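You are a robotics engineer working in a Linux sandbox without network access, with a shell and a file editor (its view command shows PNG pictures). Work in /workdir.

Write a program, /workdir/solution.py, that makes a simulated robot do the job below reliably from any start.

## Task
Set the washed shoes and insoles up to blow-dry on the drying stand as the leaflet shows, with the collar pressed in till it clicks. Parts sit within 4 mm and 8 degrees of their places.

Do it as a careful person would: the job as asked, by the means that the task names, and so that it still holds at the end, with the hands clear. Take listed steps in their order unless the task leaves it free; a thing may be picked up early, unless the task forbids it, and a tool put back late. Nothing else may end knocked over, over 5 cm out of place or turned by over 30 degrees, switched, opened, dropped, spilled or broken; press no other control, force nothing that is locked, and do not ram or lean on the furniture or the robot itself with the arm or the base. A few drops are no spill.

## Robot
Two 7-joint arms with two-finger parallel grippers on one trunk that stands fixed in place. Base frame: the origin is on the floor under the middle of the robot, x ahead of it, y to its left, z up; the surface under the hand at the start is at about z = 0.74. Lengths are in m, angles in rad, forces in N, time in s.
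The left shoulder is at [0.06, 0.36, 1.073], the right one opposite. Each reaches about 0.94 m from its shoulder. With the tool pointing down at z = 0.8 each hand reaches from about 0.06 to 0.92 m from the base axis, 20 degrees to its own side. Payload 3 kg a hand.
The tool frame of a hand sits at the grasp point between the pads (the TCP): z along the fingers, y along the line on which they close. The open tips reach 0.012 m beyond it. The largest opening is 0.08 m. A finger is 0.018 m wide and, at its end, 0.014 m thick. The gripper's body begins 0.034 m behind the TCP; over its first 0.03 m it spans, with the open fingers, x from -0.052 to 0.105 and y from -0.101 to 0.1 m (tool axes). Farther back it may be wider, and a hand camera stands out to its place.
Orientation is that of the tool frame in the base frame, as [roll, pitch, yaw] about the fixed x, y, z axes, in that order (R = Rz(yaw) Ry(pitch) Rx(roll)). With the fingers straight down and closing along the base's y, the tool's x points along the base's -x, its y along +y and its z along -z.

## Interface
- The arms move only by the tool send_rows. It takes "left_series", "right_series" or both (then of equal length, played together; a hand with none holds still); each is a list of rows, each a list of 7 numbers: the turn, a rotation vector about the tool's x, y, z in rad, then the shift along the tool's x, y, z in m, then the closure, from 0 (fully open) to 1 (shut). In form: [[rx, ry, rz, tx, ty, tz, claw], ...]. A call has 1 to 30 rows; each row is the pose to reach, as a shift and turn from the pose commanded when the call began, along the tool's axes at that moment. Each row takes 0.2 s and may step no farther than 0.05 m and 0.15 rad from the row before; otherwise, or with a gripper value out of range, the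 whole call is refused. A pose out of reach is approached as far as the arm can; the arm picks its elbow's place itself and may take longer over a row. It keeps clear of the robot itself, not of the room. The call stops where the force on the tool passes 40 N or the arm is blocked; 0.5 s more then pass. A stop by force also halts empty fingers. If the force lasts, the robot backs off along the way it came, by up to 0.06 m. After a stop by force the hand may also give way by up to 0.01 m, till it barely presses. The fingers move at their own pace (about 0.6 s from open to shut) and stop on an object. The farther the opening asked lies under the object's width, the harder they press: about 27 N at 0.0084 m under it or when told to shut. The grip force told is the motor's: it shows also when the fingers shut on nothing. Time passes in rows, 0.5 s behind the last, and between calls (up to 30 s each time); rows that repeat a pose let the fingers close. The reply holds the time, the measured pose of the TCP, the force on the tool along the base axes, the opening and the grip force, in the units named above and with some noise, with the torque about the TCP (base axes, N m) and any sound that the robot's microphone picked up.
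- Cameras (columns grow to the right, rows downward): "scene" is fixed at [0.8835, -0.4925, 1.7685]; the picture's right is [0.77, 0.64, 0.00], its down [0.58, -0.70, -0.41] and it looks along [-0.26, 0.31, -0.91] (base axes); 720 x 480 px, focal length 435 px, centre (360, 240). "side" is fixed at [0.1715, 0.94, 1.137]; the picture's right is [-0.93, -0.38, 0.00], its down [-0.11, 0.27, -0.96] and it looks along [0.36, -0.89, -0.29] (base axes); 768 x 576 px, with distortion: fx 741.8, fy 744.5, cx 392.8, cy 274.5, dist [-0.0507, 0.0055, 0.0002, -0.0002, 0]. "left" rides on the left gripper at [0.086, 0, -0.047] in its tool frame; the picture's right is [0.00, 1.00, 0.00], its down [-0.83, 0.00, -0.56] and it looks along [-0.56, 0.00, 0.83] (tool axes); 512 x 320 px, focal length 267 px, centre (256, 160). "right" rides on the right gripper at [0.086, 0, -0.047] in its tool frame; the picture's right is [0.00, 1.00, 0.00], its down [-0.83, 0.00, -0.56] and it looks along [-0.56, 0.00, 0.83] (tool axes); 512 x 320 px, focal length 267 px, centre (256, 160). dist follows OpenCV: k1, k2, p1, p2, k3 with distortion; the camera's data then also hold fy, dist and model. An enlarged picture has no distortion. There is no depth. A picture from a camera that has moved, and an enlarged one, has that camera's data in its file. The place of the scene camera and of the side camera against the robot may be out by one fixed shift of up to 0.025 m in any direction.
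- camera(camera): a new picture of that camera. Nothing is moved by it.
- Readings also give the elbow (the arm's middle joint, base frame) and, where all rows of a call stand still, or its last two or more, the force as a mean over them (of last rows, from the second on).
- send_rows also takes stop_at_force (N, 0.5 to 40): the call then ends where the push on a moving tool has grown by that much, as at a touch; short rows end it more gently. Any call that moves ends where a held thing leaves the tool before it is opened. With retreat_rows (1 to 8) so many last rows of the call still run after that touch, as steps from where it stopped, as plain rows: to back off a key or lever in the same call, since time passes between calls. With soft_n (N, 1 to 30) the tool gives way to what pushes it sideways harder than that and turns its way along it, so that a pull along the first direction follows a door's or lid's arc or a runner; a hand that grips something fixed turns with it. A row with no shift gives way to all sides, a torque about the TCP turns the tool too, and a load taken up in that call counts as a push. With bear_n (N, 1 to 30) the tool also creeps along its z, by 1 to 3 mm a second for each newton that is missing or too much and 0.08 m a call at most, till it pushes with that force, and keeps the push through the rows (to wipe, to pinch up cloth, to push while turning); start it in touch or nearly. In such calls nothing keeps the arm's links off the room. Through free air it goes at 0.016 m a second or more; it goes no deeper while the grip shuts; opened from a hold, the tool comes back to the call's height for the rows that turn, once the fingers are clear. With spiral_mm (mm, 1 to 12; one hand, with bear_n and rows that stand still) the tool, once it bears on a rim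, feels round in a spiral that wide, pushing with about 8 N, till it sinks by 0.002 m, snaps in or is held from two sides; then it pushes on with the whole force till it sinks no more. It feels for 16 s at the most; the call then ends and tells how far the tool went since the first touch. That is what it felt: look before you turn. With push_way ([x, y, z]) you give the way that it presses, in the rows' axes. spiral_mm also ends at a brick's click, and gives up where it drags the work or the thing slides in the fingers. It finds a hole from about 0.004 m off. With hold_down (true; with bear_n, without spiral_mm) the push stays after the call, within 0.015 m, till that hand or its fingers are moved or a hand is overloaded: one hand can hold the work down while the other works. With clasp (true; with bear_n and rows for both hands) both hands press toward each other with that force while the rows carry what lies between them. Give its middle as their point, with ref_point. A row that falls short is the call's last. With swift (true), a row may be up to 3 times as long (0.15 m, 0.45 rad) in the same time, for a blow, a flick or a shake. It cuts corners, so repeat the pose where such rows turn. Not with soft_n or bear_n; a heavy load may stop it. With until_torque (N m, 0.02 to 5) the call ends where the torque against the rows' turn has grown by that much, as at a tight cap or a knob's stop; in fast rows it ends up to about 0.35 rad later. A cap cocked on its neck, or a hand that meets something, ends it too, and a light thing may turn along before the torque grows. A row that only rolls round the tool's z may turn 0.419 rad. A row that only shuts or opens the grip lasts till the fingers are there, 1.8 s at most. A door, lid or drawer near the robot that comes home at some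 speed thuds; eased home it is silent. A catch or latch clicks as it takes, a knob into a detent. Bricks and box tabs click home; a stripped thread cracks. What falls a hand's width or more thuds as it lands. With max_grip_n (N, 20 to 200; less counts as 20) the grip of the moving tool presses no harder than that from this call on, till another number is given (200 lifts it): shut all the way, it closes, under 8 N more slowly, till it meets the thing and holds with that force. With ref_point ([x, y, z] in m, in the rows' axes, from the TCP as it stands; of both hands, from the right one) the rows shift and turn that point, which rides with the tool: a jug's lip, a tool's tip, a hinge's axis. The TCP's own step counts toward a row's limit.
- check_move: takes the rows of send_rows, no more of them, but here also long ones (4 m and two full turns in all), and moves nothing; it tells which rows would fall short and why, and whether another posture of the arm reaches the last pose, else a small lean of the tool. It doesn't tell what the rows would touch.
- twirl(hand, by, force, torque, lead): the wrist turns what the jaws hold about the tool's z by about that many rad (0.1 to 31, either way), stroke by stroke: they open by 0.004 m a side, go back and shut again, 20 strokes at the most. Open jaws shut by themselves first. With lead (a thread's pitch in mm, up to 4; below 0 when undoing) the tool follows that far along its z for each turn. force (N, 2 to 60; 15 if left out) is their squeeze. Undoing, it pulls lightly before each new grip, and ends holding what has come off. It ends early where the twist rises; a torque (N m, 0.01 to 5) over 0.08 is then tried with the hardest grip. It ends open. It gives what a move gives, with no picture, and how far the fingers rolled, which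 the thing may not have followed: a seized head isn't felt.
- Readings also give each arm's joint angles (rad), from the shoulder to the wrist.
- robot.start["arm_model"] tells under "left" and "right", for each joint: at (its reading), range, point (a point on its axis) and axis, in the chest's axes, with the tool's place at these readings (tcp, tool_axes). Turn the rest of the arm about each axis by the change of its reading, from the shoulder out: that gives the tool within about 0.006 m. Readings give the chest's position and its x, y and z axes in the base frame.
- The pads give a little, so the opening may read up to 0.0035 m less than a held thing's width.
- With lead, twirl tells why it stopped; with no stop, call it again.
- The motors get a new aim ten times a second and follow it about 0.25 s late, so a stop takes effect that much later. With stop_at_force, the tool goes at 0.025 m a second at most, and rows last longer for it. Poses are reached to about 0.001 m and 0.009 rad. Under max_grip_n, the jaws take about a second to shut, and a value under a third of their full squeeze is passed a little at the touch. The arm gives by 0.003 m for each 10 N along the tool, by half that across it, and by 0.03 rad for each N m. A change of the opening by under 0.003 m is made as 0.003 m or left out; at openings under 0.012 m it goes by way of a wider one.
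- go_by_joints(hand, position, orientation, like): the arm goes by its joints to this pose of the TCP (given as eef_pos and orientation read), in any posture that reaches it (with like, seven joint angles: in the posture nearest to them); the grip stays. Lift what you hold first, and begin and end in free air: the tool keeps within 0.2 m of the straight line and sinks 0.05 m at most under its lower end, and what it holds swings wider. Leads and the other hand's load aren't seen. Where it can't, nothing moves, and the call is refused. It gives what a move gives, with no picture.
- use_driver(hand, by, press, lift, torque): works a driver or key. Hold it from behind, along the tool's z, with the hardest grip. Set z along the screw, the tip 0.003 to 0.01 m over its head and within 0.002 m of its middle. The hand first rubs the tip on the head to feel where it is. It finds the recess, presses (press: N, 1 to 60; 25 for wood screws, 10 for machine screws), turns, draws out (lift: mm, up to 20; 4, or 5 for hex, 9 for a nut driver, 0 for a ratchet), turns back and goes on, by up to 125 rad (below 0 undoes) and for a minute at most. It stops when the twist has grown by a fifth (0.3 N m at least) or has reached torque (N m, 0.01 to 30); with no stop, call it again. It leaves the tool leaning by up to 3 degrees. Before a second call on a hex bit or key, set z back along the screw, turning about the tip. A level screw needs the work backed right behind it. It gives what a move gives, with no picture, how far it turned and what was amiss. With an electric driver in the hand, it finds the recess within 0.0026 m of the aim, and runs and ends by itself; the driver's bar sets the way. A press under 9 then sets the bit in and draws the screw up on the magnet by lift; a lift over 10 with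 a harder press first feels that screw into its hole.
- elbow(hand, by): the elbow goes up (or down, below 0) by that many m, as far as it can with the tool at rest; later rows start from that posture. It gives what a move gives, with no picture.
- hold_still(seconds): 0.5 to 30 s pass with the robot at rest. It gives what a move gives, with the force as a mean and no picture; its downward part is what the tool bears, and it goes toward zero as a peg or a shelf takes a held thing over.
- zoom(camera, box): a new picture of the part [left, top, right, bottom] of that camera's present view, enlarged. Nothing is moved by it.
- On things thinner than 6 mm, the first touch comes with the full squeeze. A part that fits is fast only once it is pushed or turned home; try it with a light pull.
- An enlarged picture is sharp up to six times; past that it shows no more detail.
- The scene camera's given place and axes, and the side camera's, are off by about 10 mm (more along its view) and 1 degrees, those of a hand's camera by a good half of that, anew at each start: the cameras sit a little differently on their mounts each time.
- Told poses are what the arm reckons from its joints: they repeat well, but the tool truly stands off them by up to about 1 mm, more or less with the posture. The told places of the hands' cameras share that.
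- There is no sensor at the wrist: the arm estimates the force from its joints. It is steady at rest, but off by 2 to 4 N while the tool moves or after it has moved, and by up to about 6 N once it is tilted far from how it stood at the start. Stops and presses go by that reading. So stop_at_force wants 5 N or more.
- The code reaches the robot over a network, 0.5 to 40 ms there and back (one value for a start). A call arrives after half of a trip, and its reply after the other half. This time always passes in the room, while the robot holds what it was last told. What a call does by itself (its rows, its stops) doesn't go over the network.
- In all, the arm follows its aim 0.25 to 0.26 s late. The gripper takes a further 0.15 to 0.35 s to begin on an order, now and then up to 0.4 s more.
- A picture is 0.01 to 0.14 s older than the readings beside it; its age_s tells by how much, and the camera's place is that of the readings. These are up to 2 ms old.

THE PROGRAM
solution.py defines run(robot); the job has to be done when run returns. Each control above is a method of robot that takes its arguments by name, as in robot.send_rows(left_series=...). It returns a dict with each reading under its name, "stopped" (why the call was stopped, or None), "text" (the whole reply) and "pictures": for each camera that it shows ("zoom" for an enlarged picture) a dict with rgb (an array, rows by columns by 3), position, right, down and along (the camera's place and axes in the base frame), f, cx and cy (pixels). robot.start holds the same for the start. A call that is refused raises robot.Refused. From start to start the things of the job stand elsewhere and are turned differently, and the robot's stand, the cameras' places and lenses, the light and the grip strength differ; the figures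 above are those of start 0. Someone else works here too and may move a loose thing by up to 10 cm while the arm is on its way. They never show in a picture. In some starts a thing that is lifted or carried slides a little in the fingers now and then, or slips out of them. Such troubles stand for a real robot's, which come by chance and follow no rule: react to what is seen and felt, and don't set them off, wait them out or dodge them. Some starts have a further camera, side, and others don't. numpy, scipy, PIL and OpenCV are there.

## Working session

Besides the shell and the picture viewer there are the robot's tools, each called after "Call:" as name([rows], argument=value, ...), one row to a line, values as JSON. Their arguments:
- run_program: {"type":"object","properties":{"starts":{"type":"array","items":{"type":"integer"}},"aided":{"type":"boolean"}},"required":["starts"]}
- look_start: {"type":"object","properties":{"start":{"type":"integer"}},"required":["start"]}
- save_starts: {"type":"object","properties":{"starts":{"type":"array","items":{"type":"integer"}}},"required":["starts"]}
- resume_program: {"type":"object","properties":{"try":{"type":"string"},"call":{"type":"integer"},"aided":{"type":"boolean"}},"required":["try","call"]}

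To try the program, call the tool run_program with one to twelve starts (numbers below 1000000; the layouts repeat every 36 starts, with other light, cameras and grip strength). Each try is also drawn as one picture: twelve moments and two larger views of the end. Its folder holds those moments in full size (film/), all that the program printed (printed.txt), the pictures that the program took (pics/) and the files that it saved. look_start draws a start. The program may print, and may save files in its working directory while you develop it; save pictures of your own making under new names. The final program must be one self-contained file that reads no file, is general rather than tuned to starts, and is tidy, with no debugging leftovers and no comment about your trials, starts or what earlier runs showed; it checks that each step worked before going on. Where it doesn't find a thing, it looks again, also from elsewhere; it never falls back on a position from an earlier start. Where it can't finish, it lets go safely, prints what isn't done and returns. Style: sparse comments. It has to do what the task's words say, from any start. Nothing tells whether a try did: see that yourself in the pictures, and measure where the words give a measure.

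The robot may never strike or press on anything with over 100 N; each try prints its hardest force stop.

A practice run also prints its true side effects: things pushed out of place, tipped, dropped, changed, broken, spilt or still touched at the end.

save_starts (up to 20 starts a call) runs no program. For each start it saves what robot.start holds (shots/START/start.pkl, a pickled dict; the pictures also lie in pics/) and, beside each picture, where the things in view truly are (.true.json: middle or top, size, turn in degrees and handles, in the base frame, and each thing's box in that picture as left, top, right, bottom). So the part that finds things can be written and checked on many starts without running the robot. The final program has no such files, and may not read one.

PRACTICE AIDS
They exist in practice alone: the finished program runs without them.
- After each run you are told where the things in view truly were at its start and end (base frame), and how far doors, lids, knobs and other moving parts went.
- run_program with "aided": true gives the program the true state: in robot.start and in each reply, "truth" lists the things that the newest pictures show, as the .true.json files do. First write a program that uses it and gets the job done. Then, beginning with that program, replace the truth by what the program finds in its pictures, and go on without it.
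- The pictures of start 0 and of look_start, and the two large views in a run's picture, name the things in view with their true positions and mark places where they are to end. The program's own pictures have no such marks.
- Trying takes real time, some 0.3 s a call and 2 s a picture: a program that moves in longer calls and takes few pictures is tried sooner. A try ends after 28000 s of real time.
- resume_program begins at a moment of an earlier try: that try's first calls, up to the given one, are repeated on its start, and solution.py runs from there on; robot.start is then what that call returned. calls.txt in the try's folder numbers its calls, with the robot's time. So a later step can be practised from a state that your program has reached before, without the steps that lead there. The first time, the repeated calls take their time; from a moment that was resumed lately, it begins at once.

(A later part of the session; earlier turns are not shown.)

```bash
cd /workdir; cat src/c_vision.py src/d_things.py
```

```text
# ---------------------------------------------------------------- seeing

FINGER = Mesh(([[(x * wide, y, z) for x, y in ((-1, near), (1, near), (1, far), (-1, far))]
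                for z, wide, near, far in ((-34, 11, 1, 28), (-22, 11, 1, 26), (-7, 10, -0.6, 16), (13, 10, -0.6, 15),
                                           (13, 0, 7, 7))], 'k'))
SLIDING = np.array([30, 30, 0, 0, 0, 0.5])
LOOSE = np.array([10, 10, 10, 0.2, 0.2, 0.2])
NARROWING = (6, 4, 2.5, 1.5, 1, 1)


def first(pair):
    return pair[0]


def sample(image, pixels):
    return cv2.remap(image, (pixels - 0.5).astype(np.float32), None, cv2.INTER_LINEAR, borderMode=cv2.BORDER_REPLICATE)


class View:
    def __init__(self, arm, picture):
        self.arm, self.rgb = arm, picture['rgb']
        self.tool, self.colours = arm.T, None
        self.f, self.centre = picture['f'], np.array([picture['cx'], picture['cy']])
        self.size = np.array(self.rgb.shape[1::-1])
        self.smooth = cv2.GaussianBlur(np.sqrt(self.rgb.astype(np.float32) + 6), (0, 0), 0.8)
        self.hands = [(FINGER, arm.T @ turn(z=z) @ shift(y=arm.gap / 2)) for z in (0, 180)]
        self.hands.append((hand_mesh(round(arm.partner.gap)), arm.partner.T))

    @property
    def T(self):
        return self.tool @ self.arm.mount @ CAMERA

    def project(self, points):
        """Pixels of the points, and whether each is in the picture."""
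        local = apply(inv(self.T), points)
        pixels = local[..., :2] / np.maximum(local[..., 2:], 1) * self.f + self.centre
        return pixels, (local[..., 2] > 20) & (pixels > 2).all(-1) & (pixels < self.size - 2).all(-1)

    def sees(self, points, things):
        """Which points are in the picture and hidden neither by the things nor by the hands."""
        seen = self.project(points)[1]
        eye = self.T[:3, 3]
        for mesh, T in self.hands + [(thing.mesh, thing.T) for thing in things]:
            near = seen & (length(np.cross(unit(points - eye), apply(T, mesh.centre) - eye)) < mesh.radius)
            if near.any():
                back = inv(T)
                seen[near] = ~mesh.hides(apply(back, eye), apply(back, points[near]))
        return seen

    def outline(self, thing, others):
        """Visible points on the thing's edges, and the directions across these edges in the picture."""
        mesh = thing.mesh
        facing = dot(apply(inv(thing.T), self.T[:3, 3]) - mesh.middles, mesh.normals) > 0
        a, b = facing[mesh.edges[:, 2:].T]
        ends = apply(thing.T, mesh.vertices)[mesh.edges[(a != b) | (a & mesh.sharp), :2]]
        ends = ends[(apply(inv(self.T), ends)[..., 2] > 10).all(1)]
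        if not len(ends):
            return np.zeros((0, 3)), np.zeros((0, 2))
        along = np.diff(self.project(ends)[0], axis=1)[:, 0]
        sizes = length(along) + 1e-6
        total = np.cumsum(sizes)
        marks = np.arange(0, total[-1], max(3, total[-1] / 1200))
        k = np.searchsorted(total, marks)
        points = ends[k, 1] + (ends[k, 0] - ends[k, 1]) * ((total[k] - marks) / sizes[k])[:, None]
        seen = self.sees(points, [thing, *others])
        return points[seen], unit(along[k[seen], ::-1] * (1, -1))

    def edge_offsets(self, pixels, across, reach):
        """How far the nearest edge lies across each pixel, and how distinct it is (0 to 1)."""
        steps = np.arange(-np.ceil(reach) - 2, np.ceil(reach) + 2.1, 0.5)
        profile = sample(self.smooth, pixels[:, None] + across[:, None] * steps[:, None])
        slope = length(profile[:, 2:] - profile[:, :-2])
        before, here, after, steps = slope[:, :-2], slope[:, 1:-1], slope[:, 2:], steps[2:-2]
        merit = np.sqrt(here) * (here >= after) * (here > before) * np.exp(-0.5 * (steps / (0.6 * reach)) ** 2)
        best = np.arange(len(pixels)), merit.argmax(1)
        before, here, after = before[best], here[best], after[best]
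        offsets = steps[best[1]] + 0.5 * np.clip(0.5 * (before - after) / (before - 2 * here + after - 1e-6), -1, 1)
        return offsets, np.minimum(here / 0.8, 1) * (merit[best] > 0) * (here > 0.2)

    def edge_terms(self, thing, others, reach, frame):
        """Least-squares terms that pull the model onto the edges within reach (mm), and the counts of hits and tries.

        The unknowns are the thing's twist in the frame and the turn of the camera about the fingers.
        """
        points, across = self.outline(thing, others)
        if len(points) < 8:
            return np.zeros((9, 10)), np.zeros(2)
        local = apply(inv(self.T), points)
        scale = self.f / np.median(local[:, 2])
        width = max(reach * scale, 2)
        offsets, weights = self.edge_offsets(self.project(points)[0], across, width)
        hits = ((abs(offsets) < max(1.2, 0.8 * scale)) * np.minimum(2 * weights, 1)).sum()
        gain = np.c_[across, -dot(across, local[:, :2]) / local[:, 2]] * self.f / local[:, 2:]
        gain = gain @ self.T[:3, :3].T
        rows = np.hstack([gain @ frame[:3, :3], np.cross(points - frame[:3, 3], gain) @ frame[:3, :3],
                          np.cross(gain, points - self.tool[:3, 3]) @ self.tool[:3, :3]])
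        weights = weights / (1 + (offsets / (0.4 * width)) ** 2) / (0.25 + (0.3 * scale) ** 2)
        weights *= min(0.3, 60 / len(points))
        return rows.T * weights @ np.c_[rows, offsets], np.array([hits, len(points)])


def fit(thing, views, others, reaches, spread, frame=None):
    """Moves the thing's model onto the edges in the views and returns the share of its outline that is found.

    spread tells how far it may shift and turn along the axes of frame; reaches are the search widths in mm.
    """
    lying = frame is None and thing.mesh.lowest(thing.T) < 3
    frame = thing.level if frame is None else frame
    stiffness, total = (np.array(spread) + 1e-6) ** -2.0, np.zeros(6)
    for reach in reaches:
        terms, (hits, tries) = map(sum, zip(*[view.edge_terms(thing, others, reach, frame) for view in views]))
        if lying:
            foot = min(apply(thing.T, thing.mesh.hull), key=lambda point: point[2])
            row = np.r_[UP, np.cross(foot - frame[:3, 3], UP) @ frame[:3, :3], 0, 0, 0, -foot[2]]
            terms += 25 * np.outer(row[:9], row)
        step = np.linalg.solve(terms[:6, :6] + np.diag(stiffness), terms[:6, 9] - stiffness * total)
        total += step
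        thing.T = frame @ twist(step) @ inv(frame) @ thing.T
    return hits / max(tries, 20)


def best_fit(thing, views, others, starts, spread, frame=None, enough=1):
    """Fits from each start in turn till one does well enough, keeps the best pose and returns its share.

    Poses are compared by the length of outline that bears them out, so that none wins by hiding a part.
    """
    fits = []
    for thing.T in starts:
        share = fit(thing, views, others, NARROWING, spread, frame)
        shown = sum(len(view.outline(thing, others)[0]) for view in views)
        fits.append(((share - 0.45 - 0.025 * bool(fits)) * shown ** 0.7, share, thing.T))
        if share > enough:
            break
    _, share, thing.T = max(fits, key=first)
    return share


def locate_fingers(arm, views):
    """Shifts the camera on its mount until the dark pads of the open hand lie where the views show them."""
    view = next(view for view in views if view.arm is arm)
    light = np.mean([view.smooth.sum(2) for view in views if view.arm is arm], 0)
    rim = np.vstack([np.linspace((9, 49.4, 7.6), (9.1, 49.4, -3.4), 8), np.linspace((9, 43, 9.4), (9, 48, 9.4), 8)])
    outward = np.repeat([(0, 1, 0), (0, 0, 1.4)], 8, 0)
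    rim, outward = (np.vstack([half, half * (1, -1, 1)]) for half in (rim, outward))
    for step, count in ((1.4, 15), (0.4, 6), (0.1, 6)):
        shifts = np.array(list(itertools.product(np.arange(-count, count + 1) * step, repeat=3)))
        contrast = 0
        for side in (1, -1):
            points = apply(view.tool, rim + side * max(step, 0.35) * outward - shifts[:, None])
            pixels = view.project(points)[0]
            contrast += side * sample(light, pixels).sum(1)
        arm.mount = shift(*shifts[contrast.argmax()]) @ arm.mount


def calibrate(arms, things, views, reaches):
    """Corrects the turn of the hands' cameras about the fingers together with the poses of the things."""
    stiffness = (np.concatenate([t.spread for t in things] + [[0.015] * 3] * len(arms)) + 1e-6) ** -2.0
    total = np.zeros(len(stiffness))
    for reach in reaches:
        normal, pull = np.diag(stiffness), -stiffness * total
        for (k, thing), view in itertools.product(enumerate(things), views):
            terms = view.edge_terms(thing, [t for t in things if t is not thing], reach, thing.level)[0]
            unknowns = np.r_[6 * k + np.arange(6), 6 * len(things) + 3 * arms.index(view.arm) + np.arange(3)]
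            normal[np.ix_(unknowns, unknowns)] += terms[:, :9] * thing.kind.trust
            pull[unknowns] += terms[:, 9] * thing.kind.trust
        steps = np.linalg.solve(normal, pull)
        total += steps
        for thing, step in zip(things, steps[:6 * len(things)].reshape(-1, 6)):
            thing.T = thing.level @ twist(step) @ inv(thing.level) @ thing.T
        for arm, step in zip(arms, steps[6 * len(things):].reshape(-1, 3)):
            arm.mount = twist(np.r_[0, 0, 0, step]) @ arm.mount


# ---------------------------------------------------------------- the things and how to hold them

class Grasp:
    """A spare grasp serves to pick up what has fallen over, but not to seat it; a close one crowds the camera."""

    def __init__(self, T, width, play, cost, spare=False):
        self.T, self.width, self.cost, self.spare = T, width, cost, spare
        self.opening, self.close = min(width + 2 * play, WIDE), False


def grasps(point, width, play, pitches=(0,), rolls=(0,), yaws=(0,), frame=np.eye(4), cost=0, per=(15, 15)):
    """Grasps from above in the frame, closing along its y, with the camera on either side."""
    return [Grasp(shift(*point) @ frame @ turn(z=yaw) @ turn(x=roll) @ turn(y=pitch) @ DOWN @ turn(z=flip), width, play,
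                  cost + (pitch / per[0]) ** 2 + (roll / per[1]) ** 2)
            for yaw, roll, pitch, flip in itertools.product(yaws, rolls, pitches, (0, 180))]


def around(point, width, frame=np.eye(4), backs=(0,), pitches=range(0, 360, 15), yaws=(0,), cost=3):
    """Spare grasps from all round the closing line, with the pads drawn back by these amounts."""
    return [Grasp(g.T @ shift(z=-back), width, 9, cost + back / 3, True)
            for g in grasps(point, width, 9, pitches, yaws=yaws, frame=frame) for back in backs]


class Kind:
    """cue is the colour that gives a thing away, and needs the least score of a sighting."""

    def __init__(self, name, count, mesh, cue, needs, candidates=(), spins=1, rests=(np.eye(4),), trust=1):
        self.name, self.count, self.mesh, self.cue, self.rests, self.trust = name, count, mesh, cue, rests, trust
        self.needs, self.marks, self.alike = needs, mesh.marks(cue), [np.eye(4)]
        self.round, self.candidates = spins > 4, candidates
        self.twins = np.array([turn(z=360 * k / spins) for k in range(spins)])
        for grasp in candidates:
            grasp.close = length(mesh.cloud - apply(grasp.T, CAMERA[:3, 3])).min() < 38
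            grasp.cost += 1.5 * grasp.close

    @functools.cache
    def holds(self, spare=False):
        """The grasps that leave room for the thing itself, with or without the spare ones."""
        return [g for g in self.candidates if g.spare <= spare and self.admits(g.T, g.opening)]

    def admits(self, T, opening):
        return all(hand_gap(apply(inv(T @ shift(z=-back)), self.mesh.cloud), opening) > 1.2 for back in (0, 8, 20))

    def misfit(self, A, B):
        """Distance of the middles (mm) and angle (degrees) between two poses.

        Turns that don't show are left out, and an insole's lean in its slot counts for little.
        """
        angle = min(apart(A, B @ twin)[1] for twin in self.twins)
        if self.round:
            angle = np.degrees(np.arccos(min(dot(A[:3, 2], B[:3, 2]), 1)))
        offset = apply(inv(B) @ A, self.mesh.centre) - self.mesh.centre
        return length(offset * (1, 0.4 if self is INSOLE else 1, 1)), angle

    def differ(self, A, B):
        distance, angle = self.misfit(A, B)
        return distance > 6 or angle > 12


class Thing:
    def __init__(self, kind, T):
        self.kind, self.mesh, self.T = kind, kind.mesh, T

    @property
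    def middle(self):
        return apply(self.T, self.mesh.centre)

    @property
    def level(self):
        """The upright frame at the thing's origin that heads the way its x does."""
        return shift(*self.T[:3, 3]) @ turn(z=heading_of(self.T))

    @property
    def on_edge(self):
        return self.kind is INSOLE and self.T[2, 2] > 0.95

    @property
    def spread(self):
        """How it may be off where it rests."""
        if self.on_edge:
            return np.array([30, 30, 0, 0.15, 0, 0.5])
        if self.kind is DRYER or max(dot(self.T[2, :3], rest[2, :3]) for rest in self.kind.rests) < 0.9999:
            return LOOSE
        return SLIDING * (1, 1, 1, 1, 1, not self.kind.round)


def span(limit, step):
    return np.arange(-limit, limit + 1, step)


STAND = Kind('stand', 1, stand_mesh(), 't', 0.9)
LEAFLET = Kind('leaflet', 1, leaflet_mesh(), 'c', 0.65, trust=0.02)
RACK = Kind('insole rack', 1, rack_mesh(), 'd', 0.65, spins=2)
HOLDER = Kind('dryer holder', 1, holder_mesh(), 'd', 0.8, spins=4)
SHOE = Kind('shoe', 2, shoe_mesh(), 'g', 0.8,
            grasps((14, 0, 40), 51.5, 10, span(30, 15), span(10, 10), per=(15, 6))
            + around((-35, 0, 16), 66) + around((-50, 0, 18), 36, turn(x=90)), trust=0.2)
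INSOLE = Kind('insole', 2, insole_mesh(), 'n', 0.7,
              [g for x, z in ((30, 48), (10, 39), (-15, 34), (-35, 33))
               for g in grasps((x, 0, z), 4, 8, span(30, 15), cost=(x / 20) ** 2)]
              + [g for x in (-45, -30) for back, tilts in ((6, (0,)), (11.3, (0,)), (13.2, (-12, 12)), (15.3, (-24, 24)))
                 for g in around((x, 0, 20.6), 41.2, turn(x=90), (back,), np.add.outer((0, 180), tilts).ravel())]
              + around((-15, 0, 20), 4, backs=(12,), pitches=range(45, 316, 15)) + around((62, 0, 42), 4),
              rests=(shift(z=1.95) @ turn(x=90), shift(z=1.95) @ turn(x=-90)))
JOINER = Kind('joiner', 2, joiner_mesh(), 'k', 0.95,
              grasps((0, 0, 53), 20, 9, span(45, 15), per=(10, 10))
              + [g for z, width in ((53, 20), (31, 29), (9, 20))
                 for g in around((0, 0, z), width, backs=(0, 6), pitches=range(30, 181, 15))], spins=24)
SPOUT = Kind('spout', 2, spout_mesh(), 'b', 0.85,
             grasps((17, 0, 47), 22, 9, span(45, 15), span(40, 10), per=(10, 10))
             + around((37.5, 0, 20), 28, backs=(6,), pitches=span(45, 15), yaws=(-30, 0, 30))
             + around((37.5, 0, 12), 28, turn(z=90), (0, 6)) + around((-40.6, 0, 18), 22, turn(z=90), (0, 6))
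             + around((-20, 0, 46), 22, turn(x=90), (0, 6)) + around((-20, 0, 46), 22))
CARTRIDGE = Kind('cartridge', 1, cartridge_mesh(), 'l', 0.95,
                 grasps((0, 0, 22), 5.8, 8, span(20, 10), per=(10, 10))
                 + around((0, 0, 22), 5.8, pitches=span(45, 15)) + around((0, 0, 22), 19.6, pitches=span(45, 15), yaws=(90,))
                 + [g for back, pitches in ((10.3, (0,)), (12.8, (-15, 15)), (15.3, (-30, 30)))
                    for g in around((0, 0, 3), 44.2, backs=(back,), pitches=pitches, yaws=range(0, 180, 20))]
                 + around((0, 0, 3), 44.2, backs=(0, 8), pitches=range(60, 301, 20), yaws=range(0, 180, 20)), spins=2)
COLLAR = Kind('collar', 1, collar_mesh(), 'o', 0.95,
              grasps((0, 0, 30), 56, 9, span(45, 15), per=(10, 10))
              + around((0, 0, 24), 56, backs=(0, 8), pitches=range(45, 181, 15)), spins=24)
DRYER = Kind('dryer', 1, dryer_mesh(), 'p', 0.9,
             grasps((0, 0, 112), 56.4, 10, span(45, 15), span(30, 15), yaws=(-20, 0, 20))
             + [g for side in (-1, 1) for rise in (0, -15, -30, -45) for yaw in span(20, 10)
                for g in grasps((0, 0, 65), 51.5, 9, (side * (90 - rise),), frame=turn(z=90 + yaw), per=(90, 90),
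                                cost=(yaw / 12) ** 2 + (rise / 20) ** 2)]
             + [g for z, width in ((65, 51.5), (112, 56.4)) for side in (-90, 90) for g in around(
                 (0, 0, z), width, turn(z=90), (7,), side + span(45, 15), span(27, 9))]
             + [g for roll in (-110, -90, -70, 70, 90, 110)
                for g in around((75, 0, 97), 34.5, turn(x=roll, y=-3.75), (0, 6), span(45, 15), cost=12)]
             + around((0, 0, 15), 40, backs=(0, 6), pitches=range(60, 181, 20), yaws=range(0, 360, 30), cost=20),
             rests=(shift(z=19.5) @ turn(84.9, 6.1), shift(z=19.5) @ turn(-84.9, 6.1)))
CARTRIDGE.alike = [turn(z=yaw) for yaw in range(0, 180, 30)]
DRYER.alike = [turn(z=yaw) for yaw in (0, -6, 6, -12, 12, -20, 20, -30, 30)]
SPOUT.alike = [shift(37.5) @ turn(z=yaw) @ shift(-37.5) for yaw in (0, -10, 10)]
LEAFLET.alike = [shift(x, y) for x in span(20, 20) for y in span(16, 16)]
RACK.alike = [shift(y=y) @ turn(z=yaw) for y in (-4, 0, 4) for yaw in (-3, 0, 3)]
KINDS = (LEAFLET, STAND, HOLDER, RACK, SHOE, INSOLE, SPOUT, CARTRIDGE, COLLAR, DRYER, JOINER)


class Seat:
    """A place for a kind of thing on a base.

    depth is how far the thing sinks in, push how hard it is pressed home and sag how it settles when let go.
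    """

    def __init__(self, kind, x, y, z, depth=0, push=0, leeway=(3.4, 7), sag=np.eye(4)):
        self.kind, self.local, self.depth, self.push, self.sag = kind, shift(x, y, z), depth, push, sag
        self.leeway = np.array(leeway)


DROOP = shift(37.5, 0, -8.6) @ turn(y=-4) @ shift(-37.5, 0, 8.6)
LIST = shift(20) @ turn(y=1.8) @ shift(-20)
STEPS = [[Seat(SHOE, -60, y, 12, leeway=(2.3, 2.5)) for y in (-44, 44)],
         [Seat(INSOLE, -60.3, y, 12, 20, leeway=(2.2, 10)) for y in (-102.4, 102.4)],
         [Seat(JOINER, 68, y, 18, 24, 10) for y in (-44, 44)],
         [Seat(SPOUT, 30.5, y, 56, 24, 10, (2.2, 1.9), DROOP) for y in (-44, 44)],
         [Seat(CARTRIDGE, 132, 0, 18, 24, 6, (3, 5))],
         [Seat(COLLAR, 132, 0, 34, 8, 25)],
         [Seat(DRYER, 132, 0, 46, 28, 8, (2, 4), LIST)]]
SEATS = [seat for seats in STEPS for seat in seats]
IN_HOLDER = Seat(DRYER, 0, 0, 7, 29, sag=LIST)
IN_COLLAR = Seat(DRYER, 132, 0, 46, 28, sag=LIST)
IN_RACK = [Seat(INSOLE, -3, y, 10, 20) for y in (-20, 20)]
SPINS = np.array([turn(z=yaw) for yaw in range(0, 360, 15)])
```

```bash
cd /workdir; cat src/e_find.py
```

```text
# ---------------------------------------------------------------- finding things

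# Per colour letter: log red/green, log blue/green and log brightness against the grey table, then their spreads.
PALETTE = {'w': (0, 0, 0, 0.025, 0.025, 0.45), 'c': (0.045, -0.05, 0.2, 0.02, 0.025, 0.4),
           'k': (-0.02, 0.01, -1.1, 0.06, 0.05, 0.45), 'n': (-0.08, 0.1, -1, 0.04, 0.04, 0.4),
           'f': (-0.05, 0.07, -0.3, 0.025, 0.025, 0.3), 't': (-0.19, 0.04, -0.3, 0.05, 0.025, 0.5),
           'b': (-0.22, 0.2, -0.35, 0.05, 0.04, 0.5), 'g': (-0.42, -0.19, -0.7, 0.15, 0.06, 0.4),
           'l': (-0.31, -0.95, -0.45, 0.09, 0.35, 0.5), 'y': (0.28, -1.1, -0.5, 0.06, 0.3, 0.4),
           'o': (0.77, -0.75, -0.75, 0.22, 0.28, 0.6), 'd': (0.24, -0.33, -0.35, 0.05, 0.1, 0.5),
           'p': (0.19, 0.03, 0.15, 0.045, 0.04, 0.5)}
LETTERS = {letter: k for k, letter in enumerate(PALETTE)} | {'m': 0, 'h': 11}
RANDOM = np.random.default_rng(1)


def white_of(views):
    logs = np.log(np.vstack([view.rgb[::4, ::4].reshape(-1, 3) for view in views]) + 4.0)
    return np.median(logs - logs.mean(1, keepdims=True), 0) + np.median(logs)


def colours_of(view):
    """For each colour letter, how much each pixel belongs to it; grey counts for more where it shows edges."""
    if view.colours is None:
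        r, g, b = (np.log(cv2.GaussianBlur(view.rgb.astype(np.float32), (0, 0), 0.8) + 4)
                   - view.arm.white.astype(np.float32)).transpose(2, 0, 1)
        features = r - g, b - g, (r + g + b) / 3
        odds = np.array([(1 + sum(((f - m) / s) ** 2 for f, m, s in zip(features, row, row[3:])) / 12) ** -7.5
                         / np.prod(row[3:]) ** 0.5 for row in PALETTE.values()], np.float32)
        odds /= odds.sum(0) + 1e-3
        slope = np.hypot(*np.gradient(view.smooth.mean(2)))
        busy = np.clip(cv2.GaussianBlur(np.minimum(slope, 0.25), (0, 0), view.f / 120) * 10 - 0.55, 0, 1)
        odds[LETTERS['n']] += odds[2] * np.clip(-2 * features[2] - 2, 0, 0.9)
        grey, square = odds[:3].sum(0), np.ones((int(view.f / 14),) * 2)
        odds[:3] = ((grey - odds[2] * (1 - busy)) * (0.4 + 0.6 * busy),
                    cv2.morphologyEx(np.minimum(1.3 * odds[1] + 0.4 * odds[0], 1) * busy, cv2.MORPH_CLOSE, square),
                    np.maximum(odds[2], grey * np.clip(2 * cv2.morphologyEx(features[2], cv2.MORPH_BLACKHAT, square)
                                                       - 0.3, 0, 1)))
        view.colours = (odds * 255).astype(np.uint8)
    return view.colours


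def cover(view, mesh, T):
    """The pixels that the mesh covers, with a small margin."""
    mask = np.zeros(view.rgb.shape[:2], np.uint8)
    corners = apply(T, mesh.triangles)
    pixels = view.project(corners[(apply(inv(view.T), corners)[..., 2] > 10).all(1)])[0]
    for triangle in pixels[(pixels.max(1) > 0).all(1) & (pixels.min(1) < view.size).all(1)]:
        cv2.fillConvexPoly(mask, triangle.astype(np.int32), 1)
    return cv2.dilate(mask, np.ones((5, 5))) > 0


def table_edges(views):
    """Where the grey top ends at the front and on the left, or None where the views don't tell."""
    def edge(steps, points):
        grey, seen = 0, 0
        for view in views:
            pixels, inside = view.project(points)
            inside &= (pixels[..., 1] < 225) | (abs(pixels[..., 0] - view.centre[0]) < 60)
            grey += (inside * (sample(view.smooth, pixels)[..., 2] ** 2 > 0.5 * np.exp(view.arm.white[2]))
                     * (sample(colours_of(view)[0], pixels) > 70)).sum(1)
            seen += inside.sum(1)
        ends = np.flatnonzero((seen > 10) & (grey < 0.35 * seen))
        return steps[ends[0]] if len(ends) else None

    xs, ys = np.arange(400, 100, -5.0), np.arange(540, 850, 5.0)
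    return (edge(xs, np.array([[(x, y, 0) for y in range(100, 560, 8)] for x in xs])),
            edge(ys, np.array([[(x, y, 0) for x in range(400, 1000, 8)] for y in ys])))


def tell_ends(thing, views, others):
    """Turns a joiner's model end for end if the views show the dark disc at its other end."""
    def darkness(view, T):
        top = apply(T, (0, 0, 62.3))
        way = view.T[:3, 3] - top
        scale = view.f / length(way)
        rings = view.project(top)[0] + scale * np.multiply.outer((1.5, 9, 12, 18, 24), SPINS[:, :2, 0])
        light = 2 * np.log(sample(view.smooth, rings).mean(2))
        weight = max(dot(unit(way), T[:3, 2]) - 0.35, 0) * min(scale, 1) * view.sees(top[None], others)[0]
        return weight * (np.percentile(light[1:], 75) - np.median(light[0]) - 0.5)

    over = thing.T @ shift(z=62) @ turn(x=180)
    if thing.kind is JOINER and sum(darkness(view, over) - darkness(view, thing.T) for view in views) > 0.06:
        log('FLIP')
        thing.T = over


class Clues:
    """The colours in some views, as far as the things already known don't account for them."""

    def __init__(self, views, known, table):
        self.views, self.known, self.table = views, [], table
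        self.maps = [np.pad(colours_of(view) / np.float32(127.5) - 1, ((0, 0), (1, 1), (1, 1))) for view in views]
        for view, maps in zip(views, self.maps):
            maps[LETTERS['d'], maps[LETTERS['n']] > -0.3] = 0
            for mesh, T in view.hands:
                maps[:, 1:-1, 1:-1][:, cover(view, mesh, T)] = 0
        for thing in known:
            self.add(thing)

    def add(self, thing):
        self.known.append(thing)
        letters = PALETTE if thing.kind is LEAFLET else {'w', 'c', *thing.mesh.colours}
        own = [LETTERS[letter] for letter in letters]
        for view, maps in zip(self.views, self.maps):
            mask = cover(view, thing.mesh, thing.T)
            values = np.maximum(maps[:, rows + 1, columns + 1], 0)
            values[LETTERS['n']] *= 'k' not in letters or values[LETTERS['k']] == 0
            values[own] = 0
            maps[:, rows + 1, columns + 1] = values
            fringe = np.pad(cv2.dilate(mask.astype(np.uint8), np.ones((9, 9))), 1) > 0
            maps[0, fringe] = np.minimum(maps[0, fringe], 0)

    def agreement(self, kind, poses, unseen=0.15, count=None):
        """How well the colours agree with each pose, from -1 to 1; unseen is the weight of spots that don't show."""
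        spots, normals, letters = (part[:count] for part in kind.marks)
        total, weight = 0, 0.1 * len(spots)
        for view, maps in zip(self.views, self.maps):
            local = (inv(view.T) @ poses).astype(np.float32)
            points = local[:, :3, :3] @ spots.T + local[:, :3, 3:]
            depth = np.maximum(points[:, 2], 40)
            facing = np.maximum(-np.einsum('nik,nik->nk', local[:, :3, :3] @ normals.T, points), 0) * 350 / depth ** 2
            u, v = (np.clip(points[:, k] * view.f / depth + view.centre[k] + 1, 0, view.size[k] + 1).astype(int)
                    for k in (0, 1))
            values = maps[[LETTERS[letter] for letter in letters], v, u] * (points[:, 2] > 40)
            total += (values * np.minimum(facing, 2)).sum(1)
            weight += (np.where(values == 0, unseen, 1) * np.minimum(facing, 2)).sum(1)
        return total / weight

    def guesses(self, kind, cue, turns):
        """Poses on the table that each put a spot of the cue colour on a pixel of that colour."""
        rays = []
        for view, maps in zip(self.views, self.maps):
            pixels = np.argwhere(maps[LETTERS[cue]] > 0.4)[:, ::-1] - 0.5
            ways = np.c_[(pixels - view.centre) / view.f, np.ones(len(pixels))] @ view.T[:3, :3].T
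            ways = -ways[ways[:, 2] < -0.3] / ways[ways[:, 2] < -0.3, 2:]
            rays.append(np.c_[view.T[:3, 3] + ways * view.T[2, 3], -ways])
        rays = np.vstack(rays)
        rays = rays[self.table.holds(rays[:, :3] + 25 * rays[:, 3:]) & (rays[:, 0] > self.table.front + 10)]
        if not len(rays):
            return turns[:0]
        rays = RANDOM.choice(rays, len(turns))
        spots, _, letters = kind.marks
        spots, share = spots[letters == cue], RANDOM.random((len(turns), 1))
        spots = share * RANDOM.choice(spots, len(turns)) + (1 - share) * spots.mean(0)
        spots = np.einsum('nij,nj->ni', turns[:, :3, :3], spots)
        poses = turns.copy()
        poses[:, :3, 3] = rays[:, :3] + rays[:, 3:] * (spots[:, 2:] + turns[:, 2:3, 3]) - spots
        return poses

    def climb(self, kind, poses, free):
        """Improves the most promising poses at random; returns the best ones with their agreement."""
        scores = np.concatenate([self.agreement(kind, poses[k:k + 1000], 0.6, 150) for k in range(0, len(poses), 1000)])
        centre = shift(*kind.mesh.centre)
        freedom = np.array([1, 1, 0.6 * free, free, free, float(kind is not LEAFLET)])
        freedom *= np.repeat([kind.mesh.radius, 1.3], 3)
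        for keep, size in ((70, 0.2), (50, 0.15), (40, 0.1), (30, 0.07), (20, 0.05), (14, 0.03),
                           (14, 0.02)):
            for _ in range(1 + 2 * free):
                best = np.argsort(-scores)
                cells = np.c_[poses[best, :2, 3] / 2 / size / freedom[0], poses[best, :3, 2] / 0.5,
                              poses[best, :3, 0] / 0.5 * (not kind.round)].round()
                best = best[np.sort(np.unique(cells, axis=0, return_index=True)[1])[:keep]]
                steps = RANDOM.normal(size=(len(best), 12, 6)) * size * freedom
                steps[:, 0] = 0
                trials = np.repeat(poses[best, None] @ centre, 12, 1).reshape(-1, 4, 4)
                trials[:, :3, :3] = Rotation.from_rotvec(steps.reshape(-1, 6)[:, 3:]).as_matrix() @ trials[:, :3, :3]
                trials[:, :3, 3] += steps.reshape(-1, 6)[:, :3]
                trials = trials @ inv(centre)
                trials[:, 2, 3] += free * np.maximum(-kind.mesh.lowest(trials), 0)
                results = self.agreement(kind, trials, 0.6, 6000 // keep + 80).reshape(-1, 12)
                poses, scores = trials[results.argmax(1) + 12 * np.arange(len(best))], results.max(1)
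        return poses[np.argsort(-scores)], -np.sort(-scores)

    def best_views(self, thing):
        def worth(view):
            return view.project(apply(thing.T, thing.kind.marks[0]))[1].mean() / length(view.T[:3, 3] - thing.middle)
        return sorted(self.views, key=worth)[-4:]

    def choose(self, kind, poses, free=False):
        """The thing, at one of the poses or near it, that fits best by colour and edges, and how well it does."""
        choice, tried = (-1, None), []
        if len(poses):
            poses, scores = self.climb(kind, poses, free)
            for T in poses[scores > 0.4 * scores[0]]:
                if len(tried) < 6 and all(kind.differ(T, other) for other in tried):
                    tried.append(T)
                    choice = max(choice, self.refine(Thing(kind, T), free), key=first)
        if choice[1]:
            choice = max(choice, *[self.refine(Thing(kind, choice[1].T @ T), free) for T in kind.alike], key=first)
        return choice

    def refine(self, thing, free=False):
        views = self.best_views(thing)
        for reaches in ((9, 6, 4, 3), (4, 2.5, 2, 1.5)):
            found = fit(thing, views, self.known, reaches, LOOSE if free else thing.spread)
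        tell_ends(thing, views, self.known)
        if any(other.kind is thing.kind and length(other.middle - thing.middle) < 20 for other in self.known):
            return -1, thing
        if not self.table.holds(thing.middle, 10):
            return -1, thing
        return found + self.agreement(thing.kind, thing.T[None])[0], thing

    def search(self, kind, fallen=False):
        """Looks for a thing that rests as it usually does or, if fallen, in any way at all."""
        if fallen:
            turns = np.tile(np.eye(4), (12000, 1, 1))
            downs = RANDOM.choice(kind.mesh.sides, len(turns), p=kind.mesh.side_shares)
            downs = unit(downs + RANDOM.choice([0, 0.1, 0.6], (len(turns), 1)) * RANDOM.normal(size=downs.shape))
            across = unit(np.cross(downs, RANDOM.normal(size=downs.shape)))
            turns[:, :3, :3] = np.stack([across, np.cross(across, downs), -downs], 1)
            turns[:, 2, 3] = RANDOM.choice([0, 0, 0, 12, 42], len(turns)) - kind.mesh.lowest(turns)
        else:
            yaws = [-90] if kind is LEAFLET else range(0, 360, 5)
            turns = RANDOM.choice([turn(z=yaw) @ rest for yaw in yaws for rest in kind.rests], 2500)
        cue = 'w' if fallen and kind is JOINER else kind.cue
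        return self.choose(kind, self.guesses(kind, cue, turns), fallen)

    def racked(self, rack, slots):
        """The insoles that stand in these slots of the rack, each with how well it fits."""
        def attempt(ends):
            pair = [Thing(INSOLE, rack.T @ shift(0, y, 10) @ turn(z=end)) for y, end in zip(slots, ends)]
            for reaches in ((6, 4, 3), (3, 2, 1.5)):
                found = [fit(thing, self.best_views(thing), self.known + [t for t in pair if t is not thing], reaches,
                             (4, 0.5, 0, 0.1, 0, 0.02)) for thing in pair]
            return [(share + self.agreement(INSOLE, thing.T[None])[0], thing) for share, thing in zip(found, pair)]

        return max(map(attempt, itertools.product((0, 180), repeat=len(slots))), key=lambda a: sum(c[0] for c in a))
```

```bash
cd /workdir; cat src/f_plan.py
```

```text
# ---------------------------------------------------------------- planning

SIDES = ('left', 'right')
STANDOFF = 85
PARK = {'left': shift(420, 500, 380) @ turn(z=-90) @ DOWN, 'right': shift(480, -400, 380) @ turn(z=-90) @ DOWN}


def other_side(side):
    return SIDES[side == 'left']


def bulk(side, T):
    """Middles of balls of 62 mm radius that fill the arm from the hand to the elbow."""
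    _, wrist, elbow, _ = posture(side, T)
    return np.vstack([apply(T, [(0, 0, -155), (0, 0, -207)]), np.linspace(wrist, elbow, 6)])


class Table:
    """The table fills a corner of the room: walls stand at its back and on its right.

    Until its edges are measured the walls count as near.
    """
    DEPTH, WIDTH = 830, 1280

    def __init__(self):
        self.front, self.back, self.right, self.left = 200, 1000, -510, 780

    def measure(self, views):
        front, left = table_edges(views)
        if front is not None:
            self.front, self.back = front, front + self.DEPTH
        if left is not None:
            self.right, self.left = left - self.WIDTH, left

    def holds(self, points, margin=25):
        x, y = points[..., 0], points[..., 1]
        return (abs(2 * x - self.front - self.back) < self.back - self.front - 2 * margin) & (
            abs(2 * y - self.right - self.left) < self.left - self.right - 2 * margin)


class Room:
    """What the hand, the wrist and a carried thing have to keep clear of."""

    def __init__(self, things, table, floor, setbacks, hands=None):
        """All below the height floor counts as taken.

        setbacks lists the tool poses that have led to trouble, each with its hand.
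        hands gives the pose and opening of each hand as an obstacle to the other; by default they are parked.
        """
        self.table, self.floor, self.setbacks = table, floor, setbacks
        self.parts = [(t.middle, t.mesh.radius, apply(t.T, t.mesh.cloud)) for t in things]
        self.tree = cKDTree(np.vstack([[(0, 0, -1e3)], *[part[2] for part in self.parts]]), balanced_tree=False)
        self.hands = hands or {side: (PARK[side], WIDE) for side in SIDES}
        self.balls = {side: bulk(side, T) for side, (T, _) in self.hands.items()}

    def to_other_arm(self, side, T, opening, balls):
        others, (there, width) = self.balls[other_side(side)], self.hands[other_side(side)]
        gap = min(cdist(balls, others).min() - 160, cdist(apply(T, hand_corners(opening)), others).min() - 62,
                  cdist(apply(there, hand_corners(width)), balls).min() - 62)
        if length(T[:3, 3] - there[:3, 3]) < 330:
            gap = min(gap, hand_gap(apply(inv(T) @ there, hand_mesh(round(width)).cloud[::3]), opening))
        return gap

    def to_walls(self, points):
        table = self.table
        return min(table.back - points[:, 0].max(), points[:, 1].min() - table.right, points[:, 2].min() - self.floor)

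    def distances(self, points, limit):
        return np.minimum(self.tree.query(points, distance_upper_bound=limit)[0], limit)

    def to_things(self, points, limit=30):
        return self.distances(points, limit).min()

    def gap(self, side, T, opening, load=None):
        """The least clearance, up to 30 mm, with the tool at T; load holds points in the tool frame."""
        balls = bulk(side, T)
        gap = min(self.to_walls(apply(T, hand_corners(opening))), self.to_walls(balls[2:]) - 62,
                  self.to_things(balls[2:], 92) - 62, balls[-1, 1] - self.table.right - 125,
                  self.to_other_arm(side, T, opening, balls))
        back, middle = inv(T), apply(T, (0, 0, -130))
        for centre, radius, points in self.parts:
            if gap > -5 and length(centre - middle) < radius + 215:
                gap = min(gap, hand_gap(apply(back, points), opening))
        if load is not None:
            points = apply(T, load)
            gap = min(gap, self.to_walls(points), self.to_things(points))
        return gap

    def route(self, arm, goal):
        """The lowest clear way of the hand to the goal."""
        side, start, opening, load = arm.side, arm.T, max(arm.opening, arm.gap), arm.load
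        leave, arrive = (min(15, self.gap(side, T, opening, load)) - 2 for T in (start, goal))

        def raised(T, height, inward):
            back = unit((SHOULDER[side] - T[:3, 3]) * (1, 1, 0))
            return shift(*(inward * back + max(height - T[2, 3], 0) * UP)) @ T

        def shortfall(legs, bound):
            worst = 0
            for poses, need in legs:
                if not np.isfinite(strain(side, np.array(poses))).all():
                    worst = max(worst, 3)
                if (posture(side, np.array(poses))[3] > 718).any():
                    worst = max(worst, 12)
                for T in poses:
                    if worst >= bound:
                        return worst
                    worst = max(worst, need - self.gap(side, T, opening, load))
            return worst

        ways = []
        if max(np.divide(apart(start, goal), (60, 20))) < 1:
            ways.append([(between(start, goal, 15, 6), min(leave, arrive))])
        exits = [start] if arm.held or leave > 12 else [start @ shift(z=-60), start]
        low = min(start[2, 3], goal[2, 3])
        for rise, inward in sorted(itertools.product((0, 25, 50, 80, 120, 170, 240), (0, 50, 120)), key=sum):
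            for out in exits:
                a, b = raised(out, low + rise, inward), raised(goal, low + rise, inward)
                ways.append([(between(start, out, 15, 6) + between(out, a, 22, 6), leave), (sweep(side, a, b), 22),
                             (between(b, goal, 22, 6), arrive)])
        best, least = None, 18
        for legs in ways:
            missing = shortfall(legs, least)
            if missing < least:
                best, least = [T for poses, _ in legs for T in poses], missing
            if least <= 0:
                break
        if best is None:
            raise Mishap(f'no clear way for the {side} hand')
        return best

    def doubt(self, side, T):
        """The cost of the tool poses' likeness to those that have led to trouble."""
        return sum(7 * np.exp(-(length((T - bad)[..., :3, 3]) / 60) ** 2 - ((T - bad)[..., :3, :3] ** 2).sum((-2, -1)) / 0.3)
                   for hand, bad in self.setbacks if hand == side)

    def toll(self, side, T, opening, closed):
        """The cost of the tight spots when the hand comes to T along its fingers and lifts from there."""
        ways = [(T @ shift(z=-back), opening) for back in (0, 20, 50, STANDOFF)]
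        ways += [(shift(z=rise) @ T, closed) for rise in (25, 55)]
        strains, gap = strain(side, np.array([way[0] for way in ways])), 30
        for where, width in ways:
            gap = min(gap, self.gap(side, where, width))
            if gap < 0.6 or np.isinf(strains).any():
                return np.inf
        if gap < 12 and self.gap(side, T, closed) < 0.6:
            return np.inf
        return excess(11, gap, 3) + strains.max() - strains[0] + self.doubt(side, T)

    def viewpoint(self, side, target, distance, heading=None, slopes=(32, 44, 56), rate=None):
        """An easy and clear tool pose from which the hand's camera looks at the target, and its cost.

        rate, if given, tells what a tool pose adds to the cost.
        """
        tries = list(itertools.product(range(0, 360, 15), slopes, (1, 1.2, 1.5)))
        poses = np.array([turn(y=slope - 55.8, z=yaw) @ DOWN for yaw, slope, _ in tries])
        for T, (_, _, far) in zip(poses, tries):
            T[:3, 3] = target - apply(T @ CAMERA, (0, 0, far * distance))
        yaws, slopes, fars = np.transpose(tries)
        costs = strain(side, poses) + self.doubt(side, poses) + 8 * (fars - 1) + (slopes - slopes.min()) / 24
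        if heading is not None:
            costs += (wrap(np.radians(yaws - heading)) / 0.3) ** 2
        for k in np.flatnonzero(np.isfinite(costs)) if rate else ():
            costs[k] += rate(poses[k])
        for k in np.argsort(costs):
            if np.isfinite(costs[k]) and self.gap(side, poses[k], WIDE) > 25:
                return costs[k], poses[k]
        return np.inf, None


class Stop:
    """A place where a thing can be taken up or put down, as the poses that it may have there and their costs.

    actual is the pose of a thing that stands there now, if the fingers may press it into one of the others.
    After rate, costs holds a lower bound for each pose, hand and grasp; check makes the best of them exact.
    """

    def __init__(self, kind, poses, costs=0, seat=None, base=None, actual=None):
        self.kind, self.seat, self.base, self.actual = kind, seat, base, actual
        self.poses = (np.array(poses)[:, None] @ kind.twins).reshape(-1, 4, 4)
        self.extra = np.repeat(np.zeros(len(poses)) + costs, len(kind.twins))

    def rate(self, holds):
        tools = self.poses[:, None] @ np.array([g.T for g in holds])
        fine = (tools[..., 2, :3] @ hand_corners(60).T).min(-1) + tools[..., 2, 3] > 1
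        fine &= [not (g.spare and self.seat) for g in holds]
        self.holds, self.checked = holds, {}
        self.costs = np.full((len(self.poses), 2, len(holds)), np.inf)
        for k, side in enumerate(SIDES):
            self.costs[:, k][fine] = strain(side, tools[fine])
        self.costs += self.extra[:, None, None]

    def check(self, room, side, g, taking):
        """Adds the clearance to the cost of the best pose for this hand and grasp; False if that was done before."""
        k = self.costs[:, side, g].argmin()
        if (k, side, g) in self.checked:
            return False
        grasp = self.holds[g]
        T, best = self.poses[k] @ grasp.T, (np.inf, None)
        openings = [(grasp.opening, 0), (grasp.width + 7, 1 + taking)]
        if self.actual is not None:
            openings += [(grasp.width + 11, 1), (grasp.width + 28, 1)]
        for opening, price in openings:
            if price < best[0] and (self.kind.admits(inv(self.actual) @ T, opening - 1.5) if self.actual is not None
                                    else not price or self.kind.admits(grasp.T, opening)):
                best = min(best, (room.toll(SIDES[side], T, opening, grasp.width) + price, opening), key=first)
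        self.costs[k, side, g] += best[0]
        self.checked[k, side, g] = best[1]
        return True

    def choice(self, side, g):
        """The thing's pose and the opening of the fingers."""
        k = self.costs[:, side, g].argmin()
        return self.poses[k], self.checked[k, side, g]


class InHand(Stop):
    """Where a chain begins if a hand has the thing already, in the last of the holds."""

    def __init__(self, arm):
        self.side = SIDES.index(arm.side)

    def rate(self, holds):
        self.costs = np.full((1, 2, len(holds)), np.inf)
        self.costs[0, self.side, -1] = 0

    def check(self, *_):
        return False


class Handover(Stop):
    """Where a chain begins if one hand takes the thing from the source and passes it to the other."""
    TURNS = np.array([turn(z=yaw) @ turn(y=tilt) @ turn(z=spin) @ DOWN for yaw in range(0, 360, 20)
                      for tilt in (20, 40, 60, 80, 95) for spin in range(0, 360, 30)])
    SPOTS = sorted(itertools.product((500,), (0, -120, 120), (200, 300)), key=lambda s: abs(s[1]) + 3 * s[2])

    def __init__(self, kind, source):
        self.kind, self.source = kind, source

    def rate(self, holds):
        self.source.rate(holds)
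        self.holds, self.checked = holds, {}
        tools = np.array([g.T for g in holds])
        self.takers = [k for k, g in enumerate(holds) if not g.spare]
        facing = np.einsum('gi,tli->gtl', tools[:, :3, 2], (self.kind.twins[:, None] @ tools[self.takers])[..., :3, 2])
        self.pairs = np.where(facing < 0.3, 22 + 3 * facing, np.inf) + np.array([g.cost for g in holds])[:, None, None]
        self.pairs = np.stack([self.pairs, self.pairs])
        self.costs = np.full((len(self.kind.twins), 2, len(holds)), np.inf)
        for side in (0, 1):
            self.costs[:, side, self.takers] = self.totals(side).min(0)

    def totals(self, side):
        """The costs by the giver's grasp, the twin and the taker's grasp."""
        return self.source.costs[:, 1 - side].min(0)[:, None, None] + self.pairs[side]

    def best(self, side, g):
        totals = self.totals(side)[..., self.takers.index(g)]
        return np.unravel_index(totals.argmin(), totals.shape)

    def check(self, room, side, g, _):
        pick, twin = self.best(side, g)
        if not self.source.check(room, 1 - side, pick, True):
            if (side, pick, twin, g) in self.checked:
                return False
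            cost, self.checked[side, pick, twin, g] = self.meeting(room, side, self.holds[pick], twin, self.holds[g])
            self.pairs[side, pick, twin, self.takers.index(g)] += cost
        self.costs[:, side, self.takers] = self.totals(side).min(0)
        return True

    def meeting(self, room, side, pick, twin, grasp):
        """The cost of passing the thing between these grasps, and the giver's pose for it."""
        giver, taker = SIDES[1 - side], SIDES[side]
        relative, gap = inv(pick.T) @ self.kind.twins[twin] @ grasp.T, 30
        for own, other in ((0, 0), (0, 25), (25, 0), (0, 55), (55, 0)):
            T = shift(z=other) @ inv(relative) @ shift(z=-own)
            gap = min(gap, hand_gap(apply(T, hand_mesh(round(pick.opening)).cloud[::3]), grasp.opening))
            if gap < 6:
                return np.inf, None
        for spot in self.SPOTS:
            poses = shift(*spot) @ self.TURNS
            ways = [(giver, poses), (giver, poses @ shift(z=-STANDOFF)),
                    (taker, poses @ relative), (taker, poses @ relative @ shift(z=-STANDOFF))]
            costs = sum(strain(arm, T) + excess(T[:, 2, 2], -0.5, 0.4) + room.doubt(arm, T) for arm, T in ways) / 2
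            for k in np.argsort(costs)[:25]:
                if np.isfinite(costs[k]) and all(room.gap(arm, T[k], WIDE) > 25 for arm, T in ways) and cdist(
                        bulk(giver, poses[k])[1:], bulk(taker, poses[k] @ relative)[1:]).min() > 230:
                    return costs[k] + excess(16, gap, 3), poses[k]
        return np.inf, None

    def choice(self, side, g):
        """The giver's grasp and pose, and the twin that the taker goes by."""
        pick, twin = self.best(side, g)
        return pick, self.checked[side, pick, twin, g], self.kind.twins[twin]


def cheapest(room, holds, stops, bound):
    """The best chain of up to three carries from the first stop to the second, as its cost and its carries.

    A carry is (from, to, side, grasp). Clearances are worked out only for chains that look best.
    """
    for stop in stops:
        stop.rate(holds)
    prices = np.tile([12 + g.cost for g in holds], 2)
    least = np.array([stop.costs.min(0).ravel() for stop in stops])
    legs = np.array([(least + row + prices).min(1) for row in least])
    np.fill_diagonal(legs, 0)
    while True:
        onward = legs.copy()
        onward[1:, 0] = np.inf
        totals = onward[0][:, None] + onward + onward[:, 1]
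        a, b = np.unravel_index(totals.argmin(), totals.shape)
        if not totals[a, b] < bound:
            return np.inf, []
        chain = list(dict.fromkeys([0, a, b, 1]))
        carries = [(m, n, *divmod((least[m] + least[n] + prices).argmin(), len(holds)))
                   for m, n in zip(chain, chain[1:])]
        for m, side, g in sorted((m, side, g) for *ends, side, g in carries for m in ends):
            if stops[m].check(room, side, g, m == 0):
                least[m] = stops[m].costs.min(0).ravel()
                legs[m] = legs[:, m] = (least + least[m] + prices).min(1)
                legs[m, m] = 0
                break
        else:
            return totals[a, b], [(stops[m], stops[n], side, g) for m, n, side, g in carries]
```

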